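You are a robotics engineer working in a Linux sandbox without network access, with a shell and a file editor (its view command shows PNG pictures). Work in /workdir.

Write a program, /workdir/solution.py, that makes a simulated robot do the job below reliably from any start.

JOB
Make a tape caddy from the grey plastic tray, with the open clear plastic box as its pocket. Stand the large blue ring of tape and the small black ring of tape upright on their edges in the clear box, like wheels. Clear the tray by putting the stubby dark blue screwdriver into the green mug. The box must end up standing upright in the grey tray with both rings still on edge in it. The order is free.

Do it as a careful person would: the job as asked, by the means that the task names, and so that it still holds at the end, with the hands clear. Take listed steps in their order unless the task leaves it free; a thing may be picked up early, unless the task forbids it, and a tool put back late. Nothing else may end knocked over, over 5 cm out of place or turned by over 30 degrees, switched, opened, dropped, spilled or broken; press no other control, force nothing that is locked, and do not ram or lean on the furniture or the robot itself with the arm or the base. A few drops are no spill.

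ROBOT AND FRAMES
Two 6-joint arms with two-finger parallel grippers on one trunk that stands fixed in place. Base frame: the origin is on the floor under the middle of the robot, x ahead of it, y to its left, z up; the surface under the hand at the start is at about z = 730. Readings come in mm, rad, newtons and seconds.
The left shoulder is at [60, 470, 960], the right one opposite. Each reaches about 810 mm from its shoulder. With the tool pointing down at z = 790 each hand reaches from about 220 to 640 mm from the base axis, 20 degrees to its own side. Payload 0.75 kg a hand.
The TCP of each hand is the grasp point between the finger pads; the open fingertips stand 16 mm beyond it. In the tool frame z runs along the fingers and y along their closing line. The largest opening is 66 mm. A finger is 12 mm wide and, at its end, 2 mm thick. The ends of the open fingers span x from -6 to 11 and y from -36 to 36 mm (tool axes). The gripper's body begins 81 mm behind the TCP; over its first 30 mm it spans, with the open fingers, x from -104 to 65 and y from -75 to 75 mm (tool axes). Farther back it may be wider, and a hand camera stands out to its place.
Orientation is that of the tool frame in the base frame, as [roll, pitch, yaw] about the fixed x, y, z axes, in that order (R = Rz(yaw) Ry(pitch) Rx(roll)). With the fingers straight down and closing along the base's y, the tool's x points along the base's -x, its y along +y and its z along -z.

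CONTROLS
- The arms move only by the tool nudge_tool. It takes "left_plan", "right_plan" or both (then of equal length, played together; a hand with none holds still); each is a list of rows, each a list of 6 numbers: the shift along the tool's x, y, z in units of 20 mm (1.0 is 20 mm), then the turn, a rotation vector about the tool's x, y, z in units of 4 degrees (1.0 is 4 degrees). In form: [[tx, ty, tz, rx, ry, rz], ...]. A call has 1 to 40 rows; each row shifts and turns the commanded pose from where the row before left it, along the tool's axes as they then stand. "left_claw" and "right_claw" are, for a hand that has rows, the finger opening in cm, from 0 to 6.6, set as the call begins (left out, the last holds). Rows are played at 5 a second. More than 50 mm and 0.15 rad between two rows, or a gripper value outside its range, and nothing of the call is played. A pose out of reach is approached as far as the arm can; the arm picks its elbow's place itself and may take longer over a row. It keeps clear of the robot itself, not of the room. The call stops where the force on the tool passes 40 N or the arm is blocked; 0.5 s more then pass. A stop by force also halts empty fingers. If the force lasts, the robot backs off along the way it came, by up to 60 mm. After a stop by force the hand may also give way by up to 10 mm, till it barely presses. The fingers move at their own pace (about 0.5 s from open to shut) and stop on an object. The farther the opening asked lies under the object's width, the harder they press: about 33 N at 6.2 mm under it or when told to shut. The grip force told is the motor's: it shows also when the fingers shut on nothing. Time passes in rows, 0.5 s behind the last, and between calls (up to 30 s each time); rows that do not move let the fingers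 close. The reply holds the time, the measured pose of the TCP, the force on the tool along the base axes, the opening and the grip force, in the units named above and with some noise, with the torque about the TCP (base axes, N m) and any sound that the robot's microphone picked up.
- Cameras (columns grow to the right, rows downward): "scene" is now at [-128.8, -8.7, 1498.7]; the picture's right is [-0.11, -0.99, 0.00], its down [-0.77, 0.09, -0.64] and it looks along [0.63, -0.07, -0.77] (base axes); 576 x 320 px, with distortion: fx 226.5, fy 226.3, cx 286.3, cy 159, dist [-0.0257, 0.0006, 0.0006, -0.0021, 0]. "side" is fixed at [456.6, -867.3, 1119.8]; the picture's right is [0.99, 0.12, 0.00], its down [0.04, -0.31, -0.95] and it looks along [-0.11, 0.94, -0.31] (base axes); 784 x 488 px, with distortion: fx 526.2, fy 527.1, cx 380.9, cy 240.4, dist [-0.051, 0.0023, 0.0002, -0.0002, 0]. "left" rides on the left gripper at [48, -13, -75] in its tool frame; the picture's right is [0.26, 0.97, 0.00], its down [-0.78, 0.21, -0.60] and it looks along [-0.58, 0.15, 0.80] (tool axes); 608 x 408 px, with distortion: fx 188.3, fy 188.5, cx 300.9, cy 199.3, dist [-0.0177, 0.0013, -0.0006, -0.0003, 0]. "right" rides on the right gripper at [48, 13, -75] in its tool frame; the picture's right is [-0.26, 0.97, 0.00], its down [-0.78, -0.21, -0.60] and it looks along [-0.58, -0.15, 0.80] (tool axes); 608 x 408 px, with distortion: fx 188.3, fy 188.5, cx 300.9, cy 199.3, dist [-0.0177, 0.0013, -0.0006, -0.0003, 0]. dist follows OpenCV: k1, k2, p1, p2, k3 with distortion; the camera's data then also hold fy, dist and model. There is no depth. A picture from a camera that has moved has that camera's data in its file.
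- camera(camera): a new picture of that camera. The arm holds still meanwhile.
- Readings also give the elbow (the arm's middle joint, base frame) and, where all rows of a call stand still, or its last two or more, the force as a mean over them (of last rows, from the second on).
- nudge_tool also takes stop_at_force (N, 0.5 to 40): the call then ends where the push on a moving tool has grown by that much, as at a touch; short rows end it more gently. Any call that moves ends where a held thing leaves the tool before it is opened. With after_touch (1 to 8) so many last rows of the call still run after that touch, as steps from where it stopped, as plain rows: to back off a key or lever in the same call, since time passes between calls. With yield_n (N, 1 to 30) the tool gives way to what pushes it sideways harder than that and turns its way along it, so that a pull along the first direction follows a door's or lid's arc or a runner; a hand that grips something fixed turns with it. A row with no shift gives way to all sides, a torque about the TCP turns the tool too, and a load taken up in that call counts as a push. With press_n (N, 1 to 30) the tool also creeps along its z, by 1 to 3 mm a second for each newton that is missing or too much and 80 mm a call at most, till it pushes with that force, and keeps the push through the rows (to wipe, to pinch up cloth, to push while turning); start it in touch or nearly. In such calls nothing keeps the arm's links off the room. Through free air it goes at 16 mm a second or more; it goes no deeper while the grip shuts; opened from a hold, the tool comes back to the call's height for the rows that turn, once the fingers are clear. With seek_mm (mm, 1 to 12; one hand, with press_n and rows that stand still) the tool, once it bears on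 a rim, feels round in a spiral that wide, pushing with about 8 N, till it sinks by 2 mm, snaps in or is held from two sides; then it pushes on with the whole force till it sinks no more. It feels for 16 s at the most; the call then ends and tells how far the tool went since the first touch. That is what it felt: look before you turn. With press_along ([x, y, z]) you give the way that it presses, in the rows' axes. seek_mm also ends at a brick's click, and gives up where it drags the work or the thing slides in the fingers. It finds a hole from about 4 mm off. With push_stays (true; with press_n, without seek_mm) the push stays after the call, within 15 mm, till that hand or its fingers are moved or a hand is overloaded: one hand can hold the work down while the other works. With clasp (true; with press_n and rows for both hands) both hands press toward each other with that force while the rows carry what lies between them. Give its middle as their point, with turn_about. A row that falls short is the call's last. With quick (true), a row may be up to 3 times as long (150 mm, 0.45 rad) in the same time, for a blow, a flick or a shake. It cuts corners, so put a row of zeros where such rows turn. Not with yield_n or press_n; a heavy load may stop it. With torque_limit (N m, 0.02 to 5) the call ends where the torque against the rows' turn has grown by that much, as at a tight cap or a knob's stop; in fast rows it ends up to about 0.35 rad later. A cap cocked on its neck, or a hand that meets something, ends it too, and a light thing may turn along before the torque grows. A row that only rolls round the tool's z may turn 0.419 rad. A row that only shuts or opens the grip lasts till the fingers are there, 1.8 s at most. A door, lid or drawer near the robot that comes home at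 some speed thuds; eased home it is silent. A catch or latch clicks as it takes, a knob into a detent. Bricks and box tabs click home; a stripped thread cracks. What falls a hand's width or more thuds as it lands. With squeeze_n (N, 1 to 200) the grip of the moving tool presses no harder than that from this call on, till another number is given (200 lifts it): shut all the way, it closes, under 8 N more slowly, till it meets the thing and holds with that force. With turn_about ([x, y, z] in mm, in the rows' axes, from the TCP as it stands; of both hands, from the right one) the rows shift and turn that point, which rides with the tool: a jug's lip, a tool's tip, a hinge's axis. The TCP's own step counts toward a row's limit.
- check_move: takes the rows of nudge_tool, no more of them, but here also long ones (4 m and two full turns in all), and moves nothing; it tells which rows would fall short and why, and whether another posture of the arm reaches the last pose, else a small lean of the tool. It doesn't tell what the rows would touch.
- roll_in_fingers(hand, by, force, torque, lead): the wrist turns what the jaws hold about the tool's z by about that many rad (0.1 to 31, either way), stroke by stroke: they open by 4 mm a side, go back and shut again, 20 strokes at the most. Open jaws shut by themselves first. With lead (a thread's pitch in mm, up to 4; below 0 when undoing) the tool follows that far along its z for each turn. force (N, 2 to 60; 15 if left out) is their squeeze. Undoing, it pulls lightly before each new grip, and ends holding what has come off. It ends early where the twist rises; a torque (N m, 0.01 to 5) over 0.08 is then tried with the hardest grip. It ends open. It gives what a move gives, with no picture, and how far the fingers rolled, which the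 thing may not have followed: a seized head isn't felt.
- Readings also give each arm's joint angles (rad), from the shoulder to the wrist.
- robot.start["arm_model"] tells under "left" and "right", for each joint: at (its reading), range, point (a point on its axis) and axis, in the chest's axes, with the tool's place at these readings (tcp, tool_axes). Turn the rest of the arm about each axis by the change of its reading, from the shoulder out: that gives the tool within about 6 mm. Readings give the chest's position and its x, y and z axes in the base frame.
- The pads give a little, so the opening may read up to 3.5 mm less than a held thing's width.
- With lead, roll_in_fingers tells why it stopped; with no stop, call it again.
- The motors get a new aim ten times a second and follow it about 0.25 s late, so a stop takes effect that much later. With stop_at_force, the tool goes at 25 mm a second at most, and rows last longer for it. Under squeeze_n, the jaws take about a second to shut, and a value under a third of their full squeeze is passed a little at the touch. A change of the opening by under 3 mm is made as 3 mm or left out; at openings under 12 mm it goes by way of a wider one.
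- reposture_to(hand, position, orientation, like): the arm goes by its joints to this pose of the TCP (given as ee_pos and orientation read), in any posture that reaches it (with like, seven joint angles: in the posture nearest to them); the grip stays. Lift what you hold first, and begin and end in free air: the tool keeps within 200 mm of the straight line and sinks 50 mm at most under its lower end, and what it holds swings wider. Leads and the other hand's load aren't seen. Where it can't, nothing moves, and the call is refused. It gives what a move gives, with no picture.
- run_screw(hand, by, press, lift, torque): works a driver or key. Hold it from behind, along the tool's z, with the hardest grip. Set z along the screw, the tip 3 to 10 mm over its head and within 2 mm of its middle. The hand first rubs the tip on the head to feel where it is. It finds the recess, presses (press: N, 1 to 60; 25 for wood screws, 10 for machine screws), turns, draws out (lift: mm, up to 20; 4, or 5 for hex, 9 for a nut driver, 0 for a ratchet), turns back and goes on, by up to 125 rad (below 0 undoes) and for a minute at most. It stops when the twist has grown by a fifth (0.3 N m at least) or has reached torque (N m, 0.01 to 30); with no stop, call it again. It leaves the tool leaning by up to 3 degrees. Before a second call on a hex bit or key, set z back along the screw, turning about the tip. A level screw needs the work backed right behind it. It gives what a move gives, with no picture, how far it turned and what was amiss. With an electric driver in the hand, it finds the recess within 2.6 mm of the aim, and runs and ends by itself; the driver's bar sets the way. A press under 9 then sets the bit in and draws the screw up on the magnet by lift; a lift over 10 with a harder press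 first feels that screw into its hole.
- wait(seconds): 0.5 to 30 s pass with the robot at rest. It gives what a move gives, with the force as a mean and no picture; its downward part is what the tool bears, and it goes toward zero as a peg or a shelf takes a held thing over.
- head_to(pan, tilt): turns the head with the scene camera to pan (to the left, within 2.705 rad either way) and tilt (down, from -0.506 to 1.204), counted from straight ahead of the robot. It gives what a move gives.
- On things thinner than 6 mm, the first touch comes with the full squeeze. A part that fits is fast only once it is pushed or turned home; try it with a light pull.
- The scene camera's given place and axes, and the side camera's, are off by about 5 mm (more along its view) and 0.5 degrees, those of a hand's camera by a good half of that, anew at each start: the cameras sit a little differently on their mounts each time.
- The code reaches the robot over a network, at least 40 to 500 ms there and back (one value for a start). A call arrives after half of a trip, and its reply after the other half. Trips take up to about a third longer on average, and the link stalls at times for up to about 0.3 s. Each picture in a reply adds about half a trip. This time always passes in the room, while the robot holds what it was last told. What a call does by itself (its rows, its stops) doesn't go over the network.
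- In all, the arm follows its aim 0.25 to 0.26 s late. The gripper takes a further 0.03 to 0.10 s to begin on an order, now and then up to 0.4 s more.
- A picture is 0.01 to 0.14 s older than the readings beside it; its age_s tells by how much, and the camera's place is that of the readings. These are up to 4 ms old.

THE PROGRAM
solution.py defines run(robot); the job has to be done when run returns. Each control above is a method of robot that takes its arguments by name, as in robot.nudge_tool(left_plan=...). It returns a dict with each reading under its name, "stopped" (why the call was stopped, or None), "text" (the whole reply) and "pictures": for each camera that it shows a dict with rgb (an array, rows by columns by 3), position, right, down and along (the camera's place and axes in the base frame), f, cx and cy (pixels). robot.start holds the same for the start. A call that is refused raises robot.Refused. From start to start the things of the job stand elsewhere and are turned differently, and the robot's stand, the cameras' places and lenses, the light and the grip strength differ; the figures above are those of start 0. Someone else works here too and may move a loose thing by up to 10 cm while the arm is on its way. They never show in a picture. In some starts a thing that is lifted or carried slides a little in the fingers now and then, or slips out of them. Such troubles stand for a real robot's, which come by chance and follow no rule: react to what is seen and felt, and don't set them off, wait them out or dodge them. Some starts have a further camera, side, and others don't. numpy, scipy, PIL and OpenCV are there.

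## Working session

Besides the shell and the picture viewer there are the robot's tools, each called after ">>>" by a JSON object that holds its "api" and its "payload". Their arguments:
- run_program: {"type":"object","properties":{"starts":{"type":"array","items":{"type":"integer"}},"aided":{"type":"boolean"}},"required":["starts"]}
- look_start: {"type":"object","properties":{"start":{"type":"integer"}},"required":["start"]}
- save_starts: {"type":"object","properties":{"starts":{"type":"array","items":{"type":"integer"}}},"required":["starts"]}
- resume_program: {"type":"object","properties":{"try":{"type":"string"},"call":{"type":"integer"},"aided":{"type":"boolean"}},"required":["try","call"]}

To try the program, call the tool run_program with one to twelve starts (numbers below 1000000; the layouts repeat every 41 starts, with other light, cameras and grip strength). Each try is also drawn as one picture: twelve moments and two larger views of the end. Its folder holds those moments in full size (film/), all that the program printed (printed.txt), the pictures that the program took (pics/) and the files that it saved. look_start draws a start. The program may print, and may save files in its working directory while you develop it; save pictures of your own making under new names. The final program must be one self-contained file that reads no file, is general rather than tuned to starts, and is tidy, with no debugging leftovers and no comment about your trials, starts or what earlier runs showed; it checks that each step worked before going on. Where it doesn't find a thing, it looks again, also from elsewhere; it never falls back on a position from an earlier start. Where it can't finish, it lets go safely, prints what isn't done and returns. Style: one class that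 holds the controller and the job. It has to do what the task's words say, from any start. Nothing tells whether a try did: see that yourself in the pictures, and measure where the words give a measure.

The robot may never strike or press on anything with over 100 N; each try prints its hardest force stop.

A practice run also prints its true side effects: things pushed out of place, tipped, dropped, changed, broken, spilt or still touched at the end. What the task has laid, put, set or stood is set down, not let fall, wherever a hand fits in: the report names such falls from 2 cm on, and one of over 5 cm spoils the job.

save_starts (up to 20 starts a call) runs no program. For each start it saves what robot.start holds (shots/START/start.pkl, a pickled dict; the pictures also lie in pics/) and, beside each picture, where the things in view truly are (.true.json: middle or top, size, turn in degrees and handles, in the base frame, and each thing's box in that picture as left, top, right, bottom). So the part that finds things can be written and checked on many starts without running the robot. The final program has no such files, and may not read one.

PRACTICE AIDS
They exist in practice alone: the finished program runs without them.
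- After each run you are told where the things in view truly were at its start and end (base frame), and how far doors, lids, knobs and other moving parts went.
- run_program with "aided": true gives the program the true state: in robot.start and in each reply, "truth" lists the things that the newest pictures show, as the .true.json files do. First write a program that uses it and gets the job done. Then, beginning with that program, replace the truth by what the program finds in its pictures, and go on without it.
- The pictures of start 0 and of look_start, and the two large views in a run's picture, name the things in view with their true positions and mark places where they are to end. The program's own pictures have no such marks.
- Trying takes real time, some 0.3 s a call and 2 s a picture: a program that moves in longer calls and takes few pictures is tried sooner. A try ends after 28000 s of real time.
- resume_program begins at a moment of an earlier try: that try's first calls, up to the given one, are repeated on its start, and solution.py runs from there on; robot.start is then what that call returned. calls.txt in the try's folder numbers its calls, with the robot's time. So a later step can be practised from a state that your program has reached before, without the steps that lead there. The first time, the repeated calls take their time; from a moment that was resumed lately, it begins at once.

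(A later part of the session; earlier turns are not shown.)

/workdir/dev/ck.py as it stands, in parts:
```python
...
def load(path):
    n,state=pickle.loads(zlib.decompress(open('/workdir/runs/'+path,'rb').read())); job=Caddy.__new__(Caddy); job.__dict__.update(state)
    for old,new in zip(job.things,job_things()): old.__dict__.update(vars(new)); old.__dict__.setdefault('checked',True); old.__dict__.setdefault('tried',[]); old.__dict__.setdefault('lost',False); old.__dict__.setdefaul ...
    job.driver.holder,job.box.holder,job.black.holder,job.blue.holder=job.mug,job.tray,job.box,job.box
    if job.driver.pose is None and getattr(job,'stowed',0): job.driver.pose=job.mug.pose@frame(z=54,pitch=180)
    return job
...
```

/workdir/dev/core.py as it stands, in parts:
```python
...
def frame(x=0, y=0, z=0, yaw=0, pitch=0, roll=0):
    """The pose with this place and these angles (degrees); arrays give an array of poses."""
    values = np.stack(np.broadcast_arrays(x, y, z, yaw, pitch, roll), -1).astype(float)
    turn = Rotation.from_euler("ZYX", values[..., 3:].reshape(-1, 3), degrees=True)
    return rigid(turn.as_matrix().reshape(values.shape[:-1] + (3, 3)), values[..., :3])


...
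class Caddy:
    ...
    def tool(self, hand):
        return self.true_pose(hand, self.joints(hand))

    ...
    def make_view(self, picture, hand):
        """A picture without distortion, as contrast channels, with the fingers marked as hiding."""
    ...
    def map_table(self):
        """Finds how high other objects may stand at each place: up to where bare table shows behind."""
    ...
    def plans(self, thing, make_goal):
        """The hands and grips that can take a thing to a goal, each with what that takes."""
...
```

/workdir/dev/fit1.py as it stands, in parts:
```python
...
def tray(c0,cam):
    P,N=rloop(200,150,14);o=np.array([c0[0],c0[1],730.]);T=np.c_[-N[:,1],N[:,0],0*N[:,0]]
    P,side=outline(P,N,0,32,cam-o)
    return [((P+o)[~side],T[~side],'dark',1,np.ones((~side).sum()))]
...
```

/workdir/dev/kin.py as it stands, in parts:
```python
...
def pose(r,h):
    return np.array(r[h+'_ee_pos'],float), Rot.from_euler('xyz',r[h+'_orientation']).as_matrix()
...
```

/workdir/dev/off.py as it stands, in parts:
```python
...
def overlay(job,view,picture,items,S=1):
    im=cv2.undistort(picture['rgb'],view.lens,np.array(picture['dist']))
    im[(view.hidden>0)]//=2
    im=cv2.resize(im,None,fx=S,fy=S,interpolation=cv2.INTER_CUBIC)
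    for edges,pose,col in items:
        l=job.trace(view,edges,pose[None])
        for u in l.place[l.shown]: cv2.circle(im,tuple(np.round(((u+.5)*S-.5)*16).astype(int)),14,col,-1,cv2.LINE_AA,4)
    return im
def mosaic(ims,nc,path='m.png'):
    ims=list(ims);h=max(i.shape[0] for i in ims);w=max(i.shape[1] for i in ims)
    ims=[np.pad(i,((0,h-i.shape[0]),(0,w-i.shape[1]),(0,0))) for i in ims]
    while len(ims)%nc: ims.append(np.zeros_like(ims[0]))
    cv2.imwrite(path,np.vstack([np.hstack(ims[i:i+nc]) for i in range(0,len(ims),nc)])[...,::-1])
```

```bash
cd /workdir; sed -n 850,1262p dev/core.py
```

```text
    def open_spots(self, thing):
        """Places on the table with room for a thing, and how cramped each is."""
        room = cv2.distanceTransform((self.heights(without=thing) < TABLE + 3).astype(np.uint8), cv2.DIST_L2, 5) * CELL
        spots = frames(x=np.arange(260, 660, 20), y=np.arange(-560, 320, 20), z=TABLE)
        spare = room[self.cells(spots[:, :3, 3])] - thing.radius - 8
        keep = (spare > 0) & (self.beyond(self.tray, spots[:, :3, 3]) > 0)
        return spots[keep], 2 * np.maximum(0, 1 - spare[keep] / 45) ** 2

    # ---------------------------------------------------------------- moving

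    @staticmethod
    def lag(hand, joints, way):
        """How far each joint trails its command through weight and friction, moving this way."""
        pitch = joints[1] + joints[2]
        elbow = 3.41 * np.sin(pitch) + 0.63 * (np.sin(pitch) * np.cos(joints[4])
                                               + np.cos(pitch) * np.sin(joints[4]) * np.cos(joints[3]))
        load = np.array([0, elbow + 5.9 * np.sin(joints[1]), elbow, 0, 0, 0])
        friction = np.array([0.13, 0, 0, 0.13, 0.25, 0.2]) + np.abs(load) * [0, 0.16, 0.13, 0, 0, 0]
        return (way * friction - load * [0, 0.2, 0.11, 0, 0, 0]) * DEGREE + np.where(way > 0, *hand.bias)

    def order(self, control, **arguments):
        try:
            self.reading = control(**arguments)
        except self.robot.Refused as refusal:
            raise Failed(f"a move was refused: {refusal}")

    def take_over(self, hand):
        """Commands the tool to where it is, so that the pose from which all rows count is known."""
        hand.command, read = self.read_pose(hand), self.reading
        self.order(self.robot.reposture_to, hand=hand.name, position=read[hand.name + "_ee_pos"],
                   orientation=read[hand.name + "_orientation"], like=read[hand.name + "_joint angles"])

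    def play(self, hand, poses, opening=None):
        """Commands the tool through these poses."""
        steps = untwist(inv(np.array([hand.command, *poses[:-1]])) @ np.array(poses))
        rows = np.c_[steps[:, 3:] / 20, steps[:, :3] / (4 * DEGREE)].tolist()
        for first in range(0, len(rows), 40):
            claw = {} if opening is None else {hand.name + "_claw": float(np.clip(opening / 10, 0, 6.6))}
            self.order(self.robot.nudge_tool, **{hand.name + "_plan": rows[first:first + 40]}, **claw)
            hand.command = poses[:first + 40][-1]
            if self.reading["stopped"]:
                hand.command = self.read_pose(hand)
                if hand.held and "left the tool" in self.reading["stopped"] and self.width(hand) < 4:
                    raise Failed(f"the {self.unload(hand).name} slipped out of the fingers")
                raise Failed(f"the {hand.name} arm stopped: {self.reading['stopped']}")

    def follow(self, hand, path, opening=None, learn=True):
        """Takes the joints along a path, commanding ahead of their lag so that they keep to it."""
        previous = self.joints(hand)
        lead, way = self.inverse(hand, hand.command) - previous, np.zeros(6)
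        commands = [previous + lead]
        for joints in path:
            change = np.clip((joints - previous) / (0.06 * DEGREE), -1, 1)
            way += (np.sign(change) - way) * np.abs(change)
            lead += (self.lag(hand, joints, np.sign(change)) - lead) * np.abs(change)
            step = untwist(inv(self.forward(hand, commands[-1])) @ self.forward(hand, joints + lead))
            pieces = int(max(norm(step[:3]) / 0.14, norm(step[3:]) / 47)) + 1
            commands += list(np.linspace(commands[-1], joints + lead, pieces + 1)[1:])
            previous = joints
        self.play(hand, self.forward(hand, np.array(commands[1:] + commands[-1:])), opening)
        if learn:
            miss = np.clip(path[-1] - self.joints(hand), -0.6 * DEGREE, 0.6 * DEGREE)
            hand.bias = np.clip(hand.bias + 0.7 * miss * [way > 0.8, way < -0.8], -1.2 * DEGREE, 1.2 * DEGREE)

    @staticmethod
    def eased(motion, speed):
        """Fractions of a motion, one for each row, that start and end gently."""
        count = int(1.5 * max(norm(motion[3:]) / speed, norm(motion[:3]) / (speed * 0.004))) + 1
        return (1 - np.cos(np.pi * np.arange(1, count + 1) / count))[:, None] / 2

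    def line(self, hand, start, goal, speed):
        motion = untwist(inv(start) @ goal)
        return self.joints_for(hand, start @ twist(self.eased(motion, speed) * motion))

    def glide(self, hand, *goals, speed=12, opening=None, within=None, learn=True):
        """Moves the tool in straight lines and, unless it is held up, corrects it to within so many mm."""
        for attempt in range(4):
            ends = [self.tool(hand), *(goals[-1:] if attempt else goals)]
            path = np.vstack([self.line(hand, a, b, speed) for a, b in zip(ends, ends[1:])])
            if np.abs(np.diff(np.vstack([self.joints(hand), path]), axis=0)).max() > 0.6:
                raise Failed(f"the {hand.name} arm cannot go straight there")
            self.follow(hand, path, opening, learn)
            miss = untwist(inv(goals[-1]) @ self.tool(hand))
            if within is None or norm(miss[3:]) > 15 or norm(miss * [40, 40, 40, 0.7, 1, 0.7]) < within:
                break
        return norm(miss[3:])

    def travel(self, hand, goal):
        """Goes to a pose by the lowest way that keeps the hand and its load clear of everything."""
        points = np.vstack([hand.body, finger_points(self.width(hand) if hand.held else 66)]
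                           + ([apply(inv(hand.grip), hand.held.body[::3])] if hand.held else []))
        heights, start = self.heights(190), self.tool(hand)
        lifts = np.array([(a, b) for a in (0, 25, 55, 90, 140, 200) for b in (0, 25, 55, 90, 140, 200)])
        ends = np.stack([frame(z=lifts[:, 0]) @ start, frame(z=lifts[:, 1]) @ goal], 1)
        joints = self.joints_for(hand, ends)
        sweeps = self.true_pose(hand, np.linspace(joints[:, 0], joints[:, 1], 30, axis=1))
        gaps = self.clearance(heights, apply(sweeps, points)).min(1)
        awkward = np.maximum(0, np.maximum(JOINT_LOW - joints, joints - JOINT_HIGH)).max(2)
        jump = np.abs(joints - [self.joints(hand), self.joints_for(hand, goal)]).max(2) > 1
        best = np.argmin(lifts.sum(1) + 25 * np.maximum(0, 18 - gaps) + 8000 * (awkward + jump).sum(1))
        speed = 24 if hand.held else 36
        (first, last), (a, b) = ends[best], joints[best]
        steps = untwist(inv(sweeps[best, :-1]) @ sweeps[best, 1:])
        length = np.r_[0, 0, norm(steps[:, :3], axis=1).sum(), 0, 0, norm(steps[:, 3:], axis=1).sum()]
        path = [self.line(hand, start, first, speed)] * int(lifts[best, 0] > 0)
        path += [a + self.eased(length, speed) * (b - a)]
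        path += [self.line(hand, last, goal, speed)] * int(lifts[best, 1] > 0)
        self.follow(hand, np.vstack(path), None if hand.held else 66)

    @staticmethod
    def home(hand):
        return frame(280, hand.shoulder[1] - 30, 1080, pitch=180)

    def parked(self, hand):
        return norm((self.tool(hand) - self.home(hand))[:3, 3]) < 80

    def park(self, *hands):
        for hand in hands:
            if not self.parked(hand):
                self.travel(hand, self.home(hand))

    def make_way(self, hand):
        self.park(self.left if hand is self.right else self.right)

    def set_fingers(self, hand, opening):
        self.play(hand, [hand.command] * 4, opening)

    # ---------------------------------------------------------------- planning

    def variants(self, thing):
        """All poses of a resting thing that differ only by its symmetry."""
        rest, period = min(thing.rests, key=lambda rest: abs(abs(rest[0][2, 2]) - abs(thing.pose[2, 2])))
        ahead = thing.pose[:3, 0 if abs(rest[2, 2]) > 0.5 else 2]
        heading = (period > 0) * np.arctan2(ahead[1], ahead[0]) / DEGREE
        level = frame(*thing.pose[:2, 3], self.support(thing, thing.pose[:3, 3]), heading) @ rest @ thing.symmetry
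        return thing.pose @ inv(self.settled(thing, thing.pose)) @ level if thing.propped else level

    def pick_cost(self, hand, thing, hold, tools):
        """What it takes to grip a thing with the tool at these poses."""
        cost = self.strain(hand, tools, hold.opening, thing) + 2 * np.abs(tools[..., 2, 1])
        for before, after, share in ((frame(), frame(z=-80), 0.3), (frame(z=30), frame(), 0.1),
                                     (frame(), hold.entry, 0.2)):
            able = np.isfinite(cost)
            cost[able] += share * self.strain(hand, before @ tools[able] @ after, hold.opening, thing)
        if thing is not self.box and self.beyond(self.box, thing.pose[:3, 3]) < 0:
            for gap, opening in ((0, hold.opening), (40, 66)):
                cost += 2 * self.rim_strain(hand, tools @ frame(z=-gap), opening, self.box)
        return cost

    def place_cost(self, hand, thing, hold, goal, tools):
        """What it takes to set a thing down, for tool poses that are listed by the goal's places."""
        cost = self.strain(hand, tools, hold.release, goal.holder or thing) + 2 * np.abs(tools[..., 2, 1])
        able = np.isfinite(cost)
        cost[able] += 0.3 * self.strain(hand, frame(z=goal.lift) @ tools[able], hold.release, thing)
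        if goal.holder:
            looks_away = np.clip(-4 * tools[able][:, 2, 0], 0, 1.6) * (goal.holder is not self.mug)
            cost[able] += looks_away + self.rim_strain(hand, tools[able], hold.release, goal.holder)
        return (cost.T + goal.cost).T

    def ways_to(self, goal, hand, thing, hold, grips):
        """For each grip, the least that it takes to set the thing down at a goal."""
        poses = goal.places[:, None] @ thing.symmetry
        return np.array([self.place_cost(hand, thing, hold, goal, poses @ grip).min(initial=np.inf) for grip in grips])

    def final_goal(self, thing, hand=None):
        """The poses in which a thing may end, with the heights to stop at on the way down."""
        holder = thing.holder
        if thing is self.driver:
            leans = frames(yaw=np.arange(0, 360, 15), pitch=[170, 162, 154])[:, None]
            places = frame(*holder.pose[:2, 3], TABLE + 31) @ leans @ frames(x=[0, -7], z=[-28, -40])
            return Record(holder=holder, places=places.reshape(-1, 4, 4), cost=np.tile([0, 1.5], 2 * len(leans)),
                          lift=110, stops=(80, 45, 10, -2))
        if thing is self.box:
            shifts = frames(x=[-13, -6, 0, 6, 13], y=[-14, 0, 14], z=[4], yaw=[-12, -5, 0, 5, 12])
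            places = holder.pose @ shifts
            cost = np.sum((untwist(shifts) * [0, 0, 4, 0.04, 0.04, 0]) ** 2, 1)
            cost += (places[:, 0, 3] - places[:, 0, 3].min()) / 50
            return Record(holder=holder, places=places, cost=cost, lift=50, stops=(40, 20, 8, -2))
        other, sides = self.black if thing is self.blue else self.blue, np.array([-1, 1]) * (28 - thing.width * 0.66)
        if self.in_place(other):
            beside = (inv(holder.pose) @ other.pose)[1, 3]
            sides = [(beside - np.copysign(other.width / 2 + 29, beside)) / 2]
        places = holder.pose @ frames(y=sides, z=[4], yaw=[90]) @ thing.rests[1][0]
        wrong_side = (places[:, 1, 3] < holder.pose[1, 3]) == (thing is self.black)
        return Record(holder=holder, places=places, cost=2.0 * wrong_side, lift=80, stops=(66, 48, 28, 8, 0.5))

    def table_goal(self, thing, hand):
        """Poses on the open table, rated by room, by the way there, and by the grip that is to follow."""
        final = self.final_goal(thing)
        last = min(self.hands, key=lambda hand: norm(hand.shoulder - thing.holder.pose[:3, 3]))
        spots, cost = self.open_spots(thing)
        reach = np.max([norm(spots[:, :2, 3] - each.shoulder[:2], axis=1) for each in (hand, last)], 0)
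        cost += norm(spots[:, :2, 3] - thing.pose[:2, 3], axis=1) / 600
        keep = np.argsort(cost + np.maximum(0, reach - (490 if thing is self.box else 580)) / 40)[:36]
        rests = np.vstack([frame(yaw=np.arange(0, period or 1, 15)) @ rest for rest, period in thing.rests])
        places = (spots[keep, None] @ rests).reshape(-1, 4, 4)
        sequel = np.full(len(places), 12.0)
        for hold in thing.holds:
            onward = self.ways_to(final, last, thing, hold, hold.grips) + hold.cost
            for k in np.argsort(onward)[:min(4, np.isfinite(onward).sum())]:
                tools = places[:, None] @ thing.symmetry @ hold.grips[k]
                sequel = np.minimum(sequel, onward[k] + self.pick_cost(last, thing, hold, tools).min(1))
        return Record(holder=None, places=places, cost=np.repeat(cost[keep], len(rests)) + 0.6 * sequel,
                      lift=30, stops=(7, -1))

    def plans(self, thing, make_goal):
        """The hands and grips that can take a thing to a goal, each with what that takes."""
        for hand in self.hands:
            goal = None
            for hold in thing.holds:
                tools = self.variants(thing)[:, None] @ hold.grips
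                picks = self.pick_cost(hand, thing, hold, tools) + hold.cost + 0.5 * (hand is self.left)
                picks += 0.1 * np.abs(self.joints_for(hand, tools) - self.joints(hand)).max(-1)
                for tool in thing.tried:
                    picks += 2 * np.exp(-apart(tool, tools.reshape(-1, 4, 4)) / 40).reshape(picks.shape)
                for k in np.flatnonzero(np.isfinite(picks.min(0))):
                    goal = goal or make_goal(thing, hand)
                    cost = picks[:, k].min() + self.ways_to(goal, hand, thing, hold, hold.grips[[k]])[0]
                    if np.isfinite(cost):
                        yield Record(thing=thing, hand=hand, hold=hold, grip=hold.grips[k], cost=cost,
                                     tool=tools[np.argmin(picks[:, k]), k], make_goal=make_goal)

    def choose(self, thing):
        """The easiest way to bring a thing to its place or, failing that, to a better spot on the table.

        If the thing has fallen where the box keeps it out of reach, the box goes to the table first.
        """
        plans = list(self.plans(thing, self.final_goal)) if self.ready_for(thing) else []
        if not any(plan.cost < 8 for plan in plans):
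            plans += self.plans(thing, self.table_goal)
        if not plans and self.astray(thing) and self.in_place(self.box):
            plans += self.plans(self.box, self.table_goal)
        if not plans:
            raise Failed(f"there is no way to move the {thing.name}")
        return min(plans, key=lambda plan: plan.cost)

    # ---------------------------------------------------------------- picking and placing

    def pick(self, plan):
        """Comes up to a thing, looking at it again from afar and from close by, and grips it."""
        thing, hand, hold, tool, seen = plan.thing, plan.hand, plan.hold, plan.tool, False
        thing.tried.append(tool)
        self.make_way(hand)
        self.travel(hand, tool @ frame(z=-95))
        for gap in (40, 0):
            thing.mark = None
            seen |= self.look(hand, thing)
            tools = self.variants(thing) @ plan.grip
            if apart(tool, tools).min() > 25:
                raise Failed(f"the {thing.name} has moved")
            if not (thing.checked and (seen or gap)):
                thing.checked = False
                raise Failed(f"the {thing.name} is not where it was")
            tool = tools[np.argmin(apart(tool, tools))]
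            if gap:
                self.glide(hand, tool @ hold.entry @ frame(z=-gap), within=2, speed=18)
        self.unsettle(thing)
        self.glide(hand, tool @ hold.entry @ frame(z=-26), opening=hold.opening, within=1.5)
        if self.glide(hand, *[tool @ hold.entry] * int(hold.entry[:3, 3].any()), tool, speed=8, learn=False) > 7:
            self.glide(hand, self.tool(hand) @ frame(z=-50))
            raise Failed(f"something is in the way of the {thing.name}")
        self.set_fingers(hand, 0)
        if not hold.widths[0] <= self.width(hand) <= hold.widths[1]:
            self.set_fingers(hand, hold.opening)
            self.glide(hand, self.tool(hand) @ frame(z=-50))
            raise Failed(f"the grip missed the {thing.name}")
        hand.held, hand.hold, thing.carried, thing.mark = thing, hold, True, None
        hand.grip = plan.grip @ frame(*(untwist(inv(tool) @ self.tool(hand))[3:] * [1, 0, 1]))

    def hover(self, hand, make_goal):
        """Carries the held thing over its place, makes sure of that place, and aims again from there."""
        thing, tool, arrived = hand.held, None, False
        for attempt in range(7):
            goal = make_goal(thing, hand)
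            tools = goal.places[:, None] @ thing.symmetry @ hand.grip
            cost, tools = self.place_cost(hand, thing, hand.hold, goal, tools).ravel(), tools.reshape(-1, 4, 4)
            if not np.isfinite(cost).any():
                break
            tool, earlier = tools[np.argmin(cost + (apart(tool, tools) / 30 if attempt else 0))], tool
            if arrived and apart(tool, earlier) < 15:
                return goal, tool
            self.travel(hand, frame(z=goal.lift) @ tool)
            holders = [goal.holder] if goal.holder else []
            for holder in holders:
                holder.checked &= attempt > 0
            self.look(hand, *holders)
            arrived = all(holder.checked for holder in holders)
            if not self.verify(*holders):
                break
        raise Failed(f"there is no way to set the {thing.name} down")

    def place(self, hand, make_goal):
        """Lifts the held thing, lowers it at its place until it rests, and lets go."""
        self.glide(hand, frame(z=35) @ self.tool(hand))
        self.look(hand)
        goal, tool = self.hover(hand, make_goal)
        for height in goal.stops[:-1]:
            if self.glide(hand, frame(z=height) @ tool, within=3.5, speed=10) > 7:
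                hand.held.bumps += 1
                raise Failed(f"something is in the way of the {hand.held.name}")
        self.glide(hand, frame(z=goal.stops[-1]) @ tool, speed=4, learn=False)
        self.let_go(hand)

    def let_go(self, hand):
        thing, hold = self.unload(hand), hand.hold
        for opening in (min(self.width(hand) + 6, hold.release), hold.release):
            self.set_fingers(hand, opening)
        tool, axis = self.tool(hand), thing.pose[:3, 2]
        away = frame(*(axis * np.copysign(55, -axis @ tool[:3, 2]) if hold.threaded else (0, 0, 55))) @ tool
        self.glide(hand, away, speed=10)
        self.glide(hand, frame(z=20) @ away @ frame(z=-30), speed=25, opening=66)
        self.look(hand, thing)

    def unload(self, hand):
        """Notes that the held thing now rests below the hand."""
        thing = hand.held
        thing.pose = self.settled(thing, self.tool(hand) @ inv(hand.grip))
        hand.held, thing.carried, thing.propped = None, False, False
        self.unsettle(thing)
        return thing

    def unsettle(self, thing):
        """Notes that a thing and all near it may have been moved."""
        for other in self.things:
            if other.pose is not None and other is not self.tray and norm((other.pose - thing.pose)[:2, 3]) < 90:
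                other.checked = False

    def transfer(self, plan):
        """Moves a thing once; if it cannot be set down as planned, it goes back on the table."""
        self.pick(plan)
        for make_goal in [plan.make_goal] * 2 + [self.table_goal] * 3:
            try:
                return self.place(plan.hand, make_goal)
            except Failed as failure:
                if not plan.hand.held:
                    raise
                print(failure)
        self.lower(plan.hand)

    def lower(self, hand):
        """Brings the held thing straight down until it rests on whatever is there, and lets go."""
        while apply(self.tool(hand) @ inv(hand.grip), hand.held.body)[:, 2].min() > TABLE + 3:
            if self.glide(hand, frame(z=-6) @ self.tool(hand), speed=4, learn=False) > 3.5:
                break
        self.let_go(hand)

    # ---------------------------------------------------------------- the job

    def in_place(self, thing):
        """Whether a thing is in its holder, and standing as it should."""
        if thing.pose is None or thing.carried or thing.propped:
            return False
        if thing is self.box:
            return self.beyond(self.tray, apply(thing.pose, thing.body[thing.body[:, 2] < 10])).max() < 3
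        standing = thing is self.driver or abs(thing.pose[2, 2]) < 0.3
        return standing and self.beyond(thing.holder, thing.pose[:3, 3]) < 0

    def astray(self, thing):
        """Whether a thing lies in the tray or the box, but not as it is to end."""
        return (thing is not self.box and thing.pose is not None and not self.in_place(thing)
                and min(self.beyond(holder, thing.pose[:3, 3]) for holder in (self.tray, self.box)) < 0)

    def ready_for(self, thing):
        """Whether the steps that must come before this thing's have been done."""
        tidy = not any(self.astray(other) for other in (self.driver, self.black, self.blue) if other is not thing)
        return thing is self.driver or (tidy and (thing is self.box or self.in_place(self.box)))

    def recover(self):
        """Frees the hands after a step that failed."""
        for hand in self.hands:
            if hand.held:
                self.lower(hand)
            elif self.tool(hand)[2, 3] < TABLE + 130:
                self.glide(hand, frame(z=60) @ self.tool(hand))

    def attempt(self, action, *arguments):
        """Begins an action with free hands, and gives its result, or None if it fails."""
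        try:
            self.recover()
            return action(*arguments)
        except Failed as failure:
            print(failure)
            return None

    def step(self, thing):
        """Moves a thing on toward its place, and tells whether there was any need and way to."""
        if not self.verify(thing.holder, thing) or self.in_place(thing):
            return False
        if thing.bumps > 4 or not (self.ready_for(thing) or self.astray(thing)):
            return False
        self.map_table()
        self.transfer(self.choose(thing))
        return True

    def work(self):
        order = [self.driver, self.box, self.black, self.blue]
        for thing in order * 3:
            for _ in range(4):
                if self.attempt(self.step, thing) is False:
                    break
        for thing in order:
            if not (thing.checked and self.in_place(thing)):
                print(f"not done: the {thing.name} is not seen to stand in the {thing.holder.name}")
        self.attempt(self.park, *self.hands)

    def run(self):
        self.survey()
        self.work()


def run(robot):
    Caddy(robot).run()
```

```bash
cd /workdir; ls runs/037_start30 runs/037_start30/pics | head -120; cat runs/037_start30/printed.txt; cat dev/ck.py dev/mo.py dev/off.py | head -80; cat runs/037_start30/pics/240_right.json 2>/dev/null | head -40
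```

```text
runs/037_start30:
calls.txt
film
film.png
pics
printed.txt
solution.py

runs/037_start30/pics:
000_left.json
000_left.png
000_right.json
000_right.png
000_scene.json
000_scene.png
000_side.json
000_side.png
008_scene.json
008_scene.png
011_left.json
011_left.png
014_left.json
014_left.png
017_left.json
017_left.png
019_left.json
019_left.png
023_right.json
023_right.png
027_right.json
027_right.png
029_right.json
029_right.png
033_right.json
033_right.png
036_right.json
036_right.png
038_right.json
038_right.png
043_right.json
043_right.png
045_right.json
045_right.png
052_right.json
052_right.png
055_right.json
055_right.png
063_right.json
063_right.png
072_left.json
072_left.png
074_left.json
074_left.png
080_left.json
080_left.png
084_left.json
084_left.png
087_left.json
087_left.png
089_left.json
089_left.png
100_left.json
100_left.png
102_left.json
102_left.png
106_right.json
106_right.png
109_right.json
109_right.png
115_right.json
115_right.png
119_right.json
119_right.png
130_right.json
130_right.png
132_right.json
132_right.png
134_right.json
134_right.png
140_right.json
140_right.png
144_right.json
144_right.png
151_right.json
151_right.png
155_right.json
155_right.png
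158_right.json
158_right.png
164_right.json
164_right.png
169_right.json
169_right.png
179_right.json
179_right.png
184_left.json
184_left.png
186_left.json
186_left.png
190_left.json
190_left.png
192_left.json
192_left.png
198_left.json
198_left.png
201_left.json
201_left.png
208_left.json
208_left.png
212_left.json
212_left.png
216_right.json
216_right.png
222_right.json
222_right.png
227_right.json
227_right.png
229_right.json
229_right.png
234_right.json
the blue ring has moved
the blue ring slipped out of the fingers
not done: the blue ring is not seen to stand in the box
import sys,pickle,zlib
sys.path.insert(0,'/workdir/dev')
from core import *
np.set_printoptions(linewidth=200,suppress=True,precision=1)
def load(path):
    n,state=pickle.loads(zlib.decompress(open('/workdir/runs/'+path,'rb').read())); job=Caddy.__new__(Caddy); job.__dict__.update(state)
    for old,new in zip(job.things,job_things()): old.__dict__.update(vars(new)); old.__dict__.setdefault('checked',True); old.__dict__.setdefault('tried',[]); old.__dict__.setdefault('lost',False); old.__dict__.setdefault('bumps',0); old.__dict__.setdefault('propped',False)
    job.driver.holder,job.box.holder,job.black.holder,job.blue.holder=job.mug,job.tray,job.box,job.box
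    if job.driver.pose is None and getattr(job,'stowed',0): job.driver.pose=job.mug.pose@frame(z=54,pitch=180)
    return job
def desc(T): return '%s az%.0f tilt%.0f xz%.1f'%(T[:3,3],np.degrees(np.arctan2(T[1,2],T[0,2])),np.degrees(np.arccos(np.clip(-T[2,2],-1,1))),T[2,0])
def mapimg(job,path='m.png'): cv2.imwrite(path,cv2.applyColorMap(np.clip((job.heights()-TABLE)*2,0,255).astype(np.uint8)[::-1,::-1].repeat(3,0).repeat(3,1),cv2.COLORMAP_TURBO))
import sys,glob,cv2,numpy as np
sys.path.insert(0,'/workdir/dev')
from off import mosaic
d=glob.glob('/workdir/runs/'+sys.argv[1]+'*')[0];ims=[]
for a in sys.argv[2:]:
    if '-' in a:
        lo,hi=map(int,a.split('-'));fs=[f for f in sorted(glob.glob(d+'/o*.jpg')) if lo<=int(f[-7:-4])<=hi]
    else: fs=[d+'/map.png' if a=='map' else d+'/o%03d.jpg'%int(a)]
    for f in fs:
        im=cv2.imread(f)[...,::-1]
        ims.append(cv2.resize(im,(608,338)) if a=='map' else im)
mosaic(ims,3 if len(ims)>4 else 2,'/workdir/dev/m.png')
import sys,pickle,time,importlib,numpy as np,cv2,json,glob
np.set_printoptions(linewidth=200,suppress=True,precision=2)
from types import SimpleNamespace as NS
NAMES={'tray':'ball tray','blue ring':'masking tape','black ring':'insulating tape','mug':'mug','screwdriver':'stubby screwdriver','box':'spares box'}
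def truthxy(tr):
    out={}
    for t in tr:
        for k,n in NAMES.items():
            if t['name']==n and (('top' in t)==(k=='tray')):
                c=np.array(t.get('centre',t.get('top')),float);y=t.get('yaw',0)
                if k=='mug': c[:2]-=19*np.array([np.cos(np.radians(y)),np.sin(np.radians(y))])
                if k=='tray': y+=90
                out[k]=(c,y,t.get('tilt',0))
    return out
def err(thing,pose,T):
    if thing.name not in T: return np.full(3,np.nan)
    c,y,_=T[thing.name]
    if thing.name in('tray','box'): a=(np.degrees(np.arctan2(pose[1,0],pose[0,0]))-y+90)%180-90
    elif thing.name=='screwdriver': a=(np.degrees(np.arctan2(pose[1,2],pose[0,2]))-y)%360-180
    else: a=0
    return np.r_[pose[:2,3]-c[:2],a]
def overlay(job,view,picture,items,S=1):
    im=cv2.undistort(picture['rgb'],view.lens,np.array(picture['dist']))
    im[(view.hidden>0)]//=2
    im=cv2.resize(im,None,fx=S,fy=S,interpolation=cv2.INTER_CUBIC)
    for edges,pose,col in items:
        l=job.trace(view,edges,pose[None])
        for u in l.place[l.shown]: cv2.circle(im,tuple(np.round(((u+.5)*S-.5)*16).astype(int)),14,col,-1,cv2.LINE_AA,4)
    return im
def mosaic(ims,nc,path='m.png'):
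    ims=list(ims);h=max(i.shape[0] for i in ims);w=max(i.shape[1] for i in ims)
    ims=[np.pad(i,((0,h-i.shape[0]),(0,w-i.shape[1]),(0,0))) for i in ims]
    while len(ims)%nc: ims.append(np.zeros_like(ims[0]))
    cv2.imwrite(path,np.vstack([np.hstack(ims[i:i+nc]) for i in range(0,len(ims),nc)])[...,::-1])
{"position": [494.6, -145.4, 1038.7], "right": [0.8142, 0.5719, 0.1002], "down": [0.3053, -0.5684, 0.764], "along": [0.4938, -0.5914, -0.6374], "f": 188.3, "cx": 300.9, "cy": 199.3, "fy": 188.5, "dist": [-0.0177, 0.0013, -0.0006, -0.0003, 0], "model": "radial", "age_s": 0.045}
```

```bash
cd /workdir; ls runs/037_start30/pics | grep png | tail -32; sed -n '185,270p' runs/037_start30/calls.txt | cut -c1-170; cd dev; python3 - <<'E'
from off import *
import glob
fs=sorted(glob.glob('/workdir/runs/037_start30/pics/*.png'))
fs=[f for f in fs if 212<=int(f.split('/')[-1][:3])<=265]
print([f.split('/')[-1] for f in fs])
ims=[]
for f in fs[:12]:
    im=cv2.imread(f); cv2.putText(im,f.split('/')[-1],(5,20),0,.6,(0,255,255),2); ims.append(im[...,::-1])
mosaic(ims,3,'m.png')
E
```

```text
295_right.png
297_right.png
299_right.png
301_right.png
305_right.png
307_right.png
309_right.png
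312_left.png
315_right.png
319_right.png
322_right.png
325_left.png
327_left.png
330_right.png
333_right.png
335_right.png
337_scene.png
339_right.png
341_right.png
343_right.png
345_right.png
347_right.png
349_right.png
353_right.png
355_right.png
357_right.png
360_left.png
363_right.png
365_right.png
369_right.png
372_left.png
374_left.png
185 514.0 s camera
186 515.6 s nudge_tool
187 517.6 s nudge_tool
188 519.5 s nudge_tool
189 521.5 s nudge_tool
190 521.8 s camera
191 527.5 s nudge_tool
192 527.7 s camera
193 537.2 s nudge_tool
194 542.3 s nudge_tool
195 547.3 s nudge_tool
196 547.6 s camera
197 551.6 s nudge_tool
198 551.9 s camera
199 554.6 s nudge_tool
200 554.9 s camera
201 560.2 s nudge_tool
202 560.5 s camera
203 566.3 s nudge_tool
204 566.6 s camera
205 572.1 s nudge_tool
206 572.4 s camera
207 579.2 s nudge_tool
208 579.5 s camera
209 583.0 s nudge_tool
210 583.3 s camera
211 586.9 s nudge_tool
212 587.2 s camera
213 591.3 s nudge_tool
214 591.5 s camera
215 600.2 s nudge_tool
216 600.5 s camera
217 609.0 s nudge_tool
218 609.3 s camera
219 613.5 s nudge_tool
220 613.8 s camera
221 618.9 s nudge_tool
222 619.2 s camera
223 626.9 s nudge_tool
224 631.5 s nudge_tool
225 631.8 s camera
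226 636.9 s nudge_tool
227 644.5 s nudge_tool
228 644.8 s camera
229 654.0 s nudge_tool
230 654.3 s camera
231 663.5 s nudge_tool
232 665.1 s nudge_tool
233 665.4 s camera
234 669.7 s nudge_tool
235 673.9 s nudge_tool
236 674.2 s camera
237 677.7 s nudge_tool
238 678.0 s camera
239 683.1 s nudge_tool
240 690.6 s nudge_tool
241 690.8 s camera
242 694.6 s nudge_tool
243 694.8 s camera
244 701.6 s nudge_tool
245 701.9 s camera
246 707.4 s nudge_tool
247 707.6 s camera
248 714.0 s nudge_tool
249 714.3 s camera
250 720.4 s nudge_tool
251 720.7 s camera
252 724.4 s nudge_tool
253 724.7 s camera
254 728.7 s nudge_tool
255 729.0 s camera
256 732.4 s nudge_tool
257 732.6 s camera
258 738.3 s nudge_tool
259 738.6 s camera
260 748.3 s nudge_tool
261 751.5 s nudge_tool
262 751.8 s camera
263 755.7 s nudge_tool
264 756.0 s camera
265 761.1 s nudge_tool
266 761.3 s camera
267 767.4 s nudge_tool
268 772.1 s nudge_tool
269 772.3 s camera
270 777.5 s nudge_tool
['212_left.png', '216_right.png', '222_right.png', '227_right.png', '229_right.png', '234_right.png', '236_right.png', '238_right.png', '240_right.png', '242_scene.png', '244_right.png', '246_right.png', '248_right.png', '250_right.png', '252_right.png', '255_right.png', '257_right.png', '259_right.png', '261_right.png', '264_left.png']
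```

View /workdir/dev/m.png

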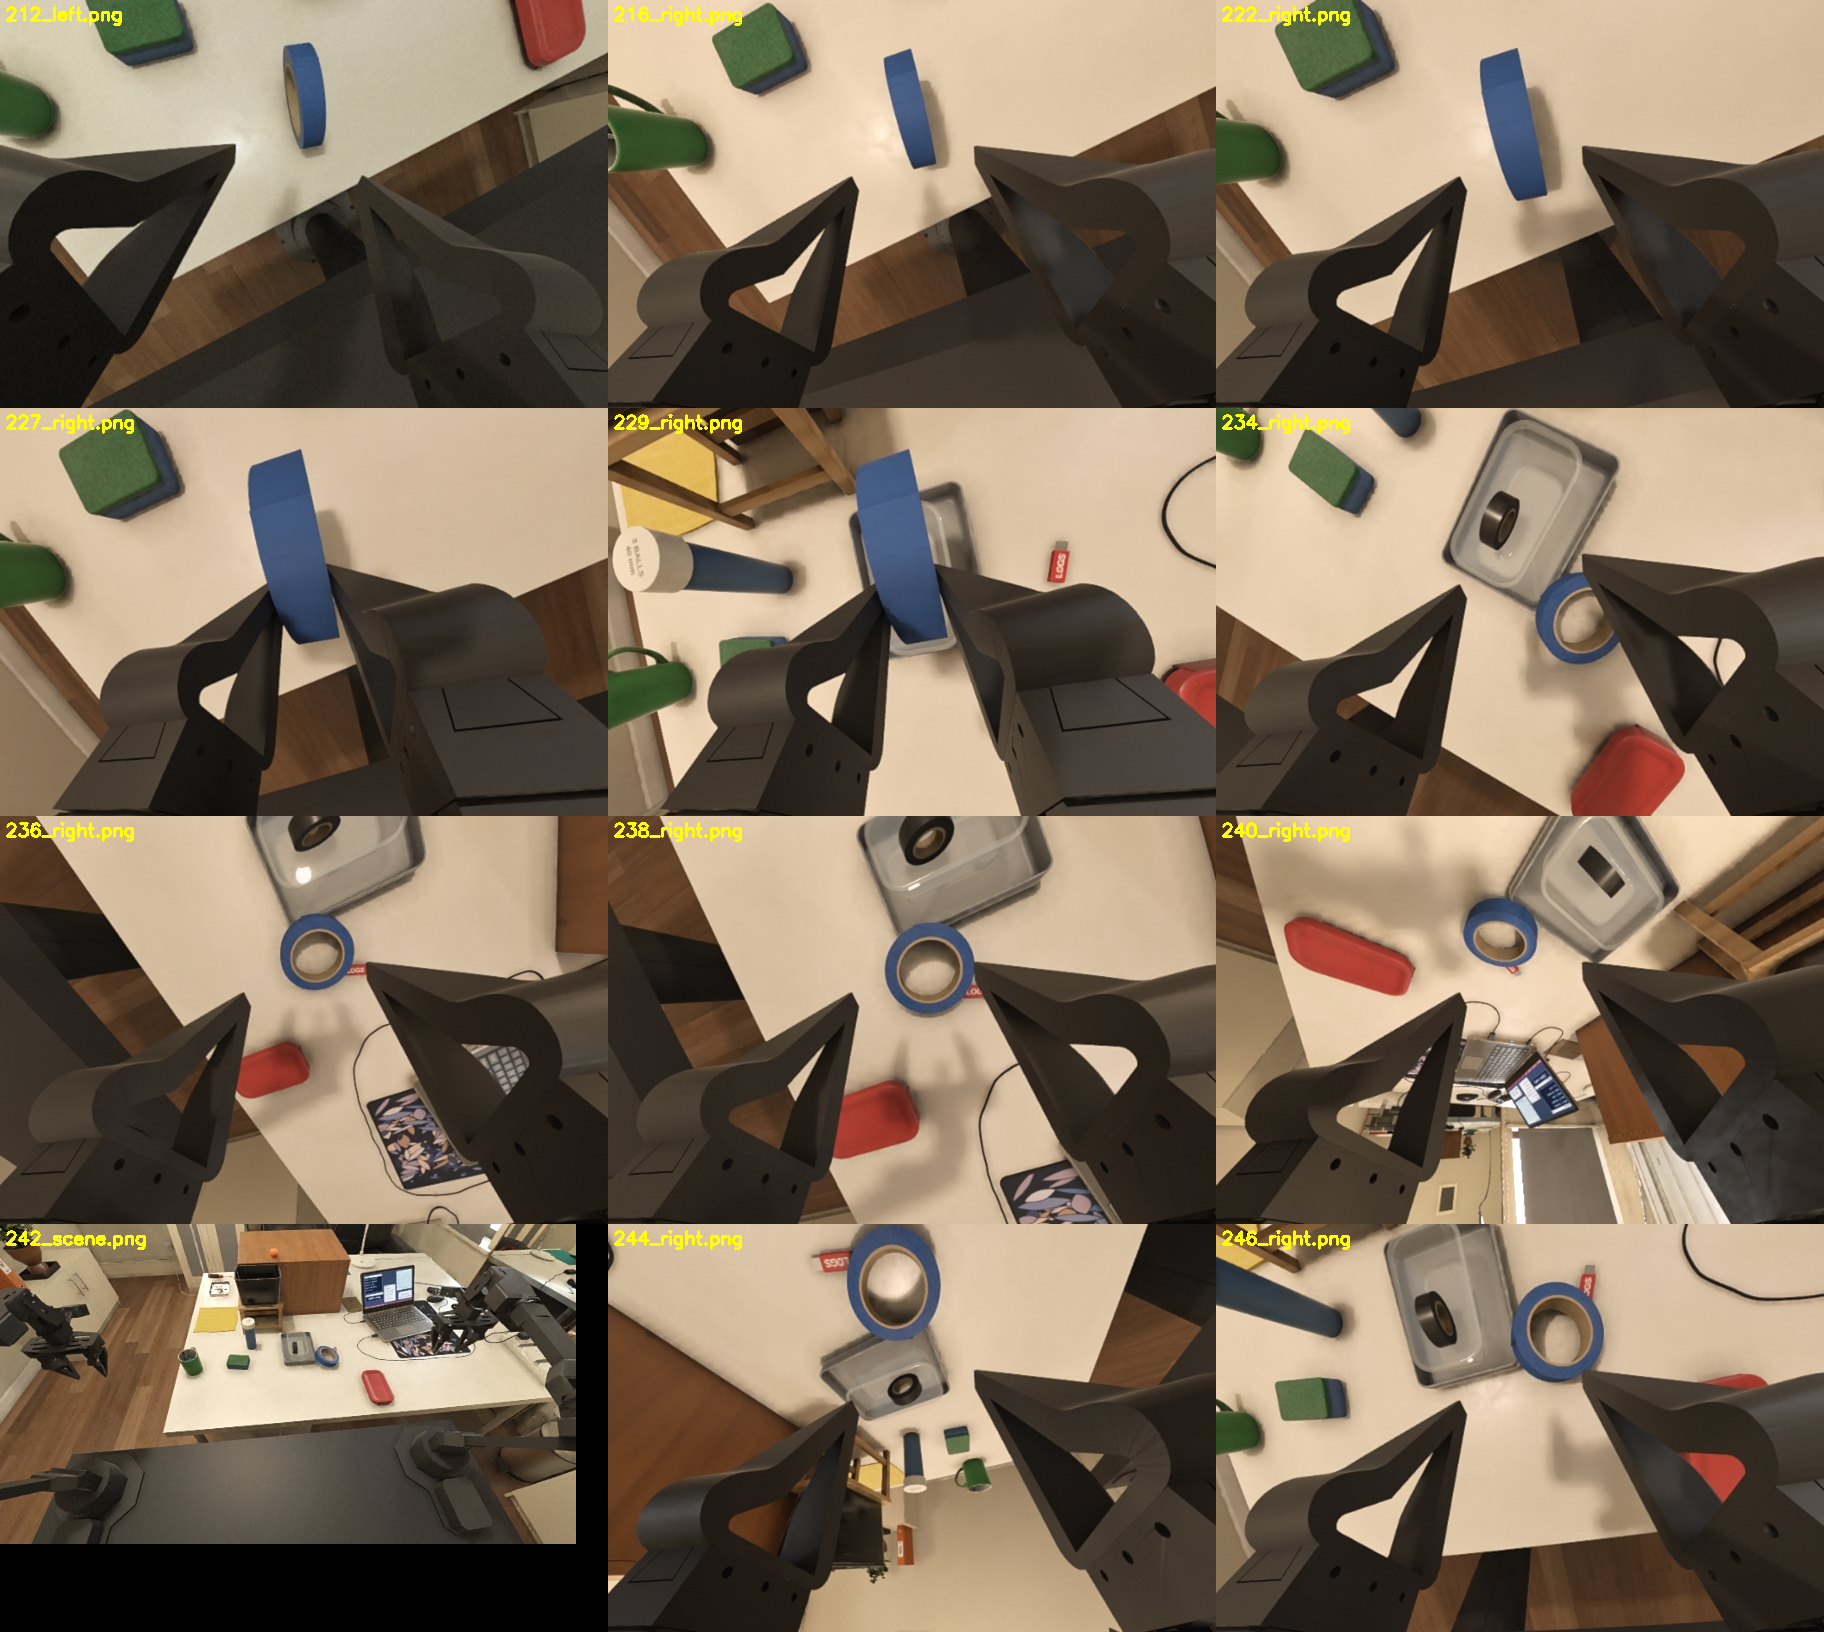

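```bash
cd /workdir/dev; cat > pr.py <<'E'
import sys,pickle,json,glob,time
from core import *
from off import overlay,mosaic
np.set_printoptions(linewidth=200,suppress=True,precision=1)
from PIL import Image
D='/workdir/runs/037_start30/pics/'
def pic(n):
    f=glob.glob(D+'%03d_*.png'%n)[0]; p=json.load(open(f[:-4]+'.json')); p['rgb']=np.array(Image.open(f).convert('RGB')); return f[:-4].split('_')[-1],p
start=pickle.load(open('/workdir/shots/30/start.pkl','rb'))
job=Caddy(Record(start=start))
def look(n,*wanted):
    c,p=pic(n); hand={'left':job.left,'right':job.right}.get(c)
    job.take=lambda h: job.make_view(p,h)
    t=time.process_time(); r=job.look(hand,*wanted); return r,time.process_time()-t,p,hand
look(8,*job.things)
for n,t in zip((11,14,17,19,23,27,29,33,36,38),(job.mug,job.blue,job.mug,job.blue,job.box,job.tray,job.black,job.blue,job.driver,job.box)): look(n,t)
for t in job.things: print(t.name,t.pose[:3,3])
job.driver.pose=job.mug.pose@frame(z=54,pitch=180); job.driver.mark=None
job.box.pose=job.tray.pose@frame(z=4); job.box.mark=None
job.black.pose=None; job.black.mark=None
job.blue.pose=job.box.pose@frame(z=60,yaw=90,pitch=90); job.blue.mark=None; job.blue.tried=[1]
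print(look(234,job.box,job.black)[:2])
ims=[]
for n in (236,238,240,244,246,248,250,252,255):
    job.blue.pose=job.box.pose@frame(z=60,yaw=90,pitch=90); job.blue.mark=None; job.blue.lost=True; job.blue.propped=True
    r,t,p,hand=look(n,job.blue); b=job.blue
    print(n,r,'%.1fs'%t,b.pose[:3,3],'tilt %.1f az %.0f'%(np.degrees(np.arccos(abs(b.pose[2,2]))),np.degrees(np.arctan2(*(b.pose[[1,0],2]*np.sign(b.pose[2,2]))))),b.propped)
    ims.append(overlay(job,job.make_view(p,hand),p,[(b.edges,b.pose,(255,0,255))]))
mosaic(ims,3)
job.map_table()
t=time.process_time()
for pl in sorted(list(job.plans(job.blue,job.final_goal))+list(job.plans(job.blue,job.table_goal)),key=lambda p:p.cost)[:6]: print(pl.hand.name,pl.make_goal.__name__,pl.cost,pl.tool[:3,3],pl.tool[:3,2]*10)
print(time.process_time()-t)
E
OMP_NUM_THREADS=1 python3 pr.py
```

```text
tray [ 664.1 -146.9  729.7]
blue ring [439.1 149.  742.6]
black ring [ 518.5 -270.1  739.6]
mug [585.  331.4 730.2]
screwdriver [ 663.7 -147.4  750.2]
box [ 357.7 -168.1  730. ]
(True, 1.0065962839999987)
236 True 1.6s [ 584.6 -270.3  756.4] tilt 16.7 az -94 True
238 True 1.8s [ 584.6 -271.3  761.2] tilt 16.4 az -91 True
240 True 1.8s [ 584.6 -272.3  756.2] tilt 18.0 az -91 True
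244 True 2.0s [ 583.6 -273.1  763.4] tilt 19.1 az -76 True
246 True 1.6s [ 584.9 -271.   760.3] tilt 17.2 az -91 True
248 True 1.8s [ 585.6 -272.7  758.8] tilt 17.7 az -92 True
250 True 1.6s [ 584.6 -271.7  760.4] tilt 17.1 az -94 True
252 False 2.8s [ 654.2 -140.6  794.1] tilt 89.9 az 89 True
255 True 0.9s [ 586.6 -265.5  756.2] tilt 20.8 az -93 TrueTraceback (most recent call last):
    m, n = a.shape[-2:]
    ^^^^
ValueError: not enough values to unpack (expected 2, got 0)

During handling of the above exception, another exception occurred:

Traceback (most recent call last):
  File "/workdir/dev/pr.py", line 32, in <module>
    for pl in sorted(list(job.plans(job.blue,job.final_goal))+list(job.plans(job.blue,job.table_goal)),key=lambda p:p.cost)[:6]: print(pl.hand.name,pl.make_goal.__name__,pl.cost,pl.tool[:3,3],pl.tool[:3,2]*10)
                     ~~~~^^^^^^^^^^^^^^^^^^^^^^^^^^^^^^^^^^^^
  File "/workdir/dev/core.py", line 1064, in plans
    picks += 2 * np.exp(-apart(tool, tools.reshape(-1, 4, 4)) / 40).reshape(picks.shape)
                         ~~~~~^^^^^^^^^^^^^^^^^^^^^^^^^^^^^^^
  File "/workdir/dev/core.py", line 67, in apart
    return norm(untwist(inv(pose) @ others) * LEVER, axis=-1)
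                        ~~~^^^^^^
numpy.linalg.LinAlgError: 0-dimensional array given. Array must be at least two-dimensional
```

```bash
cd /workdir/dev; sed -i 's/tried=\[1\]/tried=[np.eye(4)]/' pr.py; OMP_NUM_THREADS=1 python3 pr.py | tail -8
```

```text
255 True 1.0s [ 586.6 -265.5  756.2] tilt 20.8 az -93 True
right table_goal 0.5315003382271852 [ 540.1 -257.8  766.6] [ -0.3  -0.9 -10. ]
right table_goal 0.5778259353449762 [ 540.2 -257.   766.2] [-0.4 -1.9 -9.8]
right table_goal 0.8306933447339533 [ 539.3 -272.1  763.8] [ 0.7 -1.9 -9.8]
right table_goal 1.083095296220749 [ 539.3 -266.   766.1] [ 0.7  7.9 -6. ]
right table_goal 1.0886924822481838 [ 616.9 -233.9  776.4] [ 3.7 -0.7 -9.3]
right table_goal 1.1693926649704975 [ 617.2 -234.6  776.9] [ 3.1  0.1 -9.5]
7.564658857999994
```

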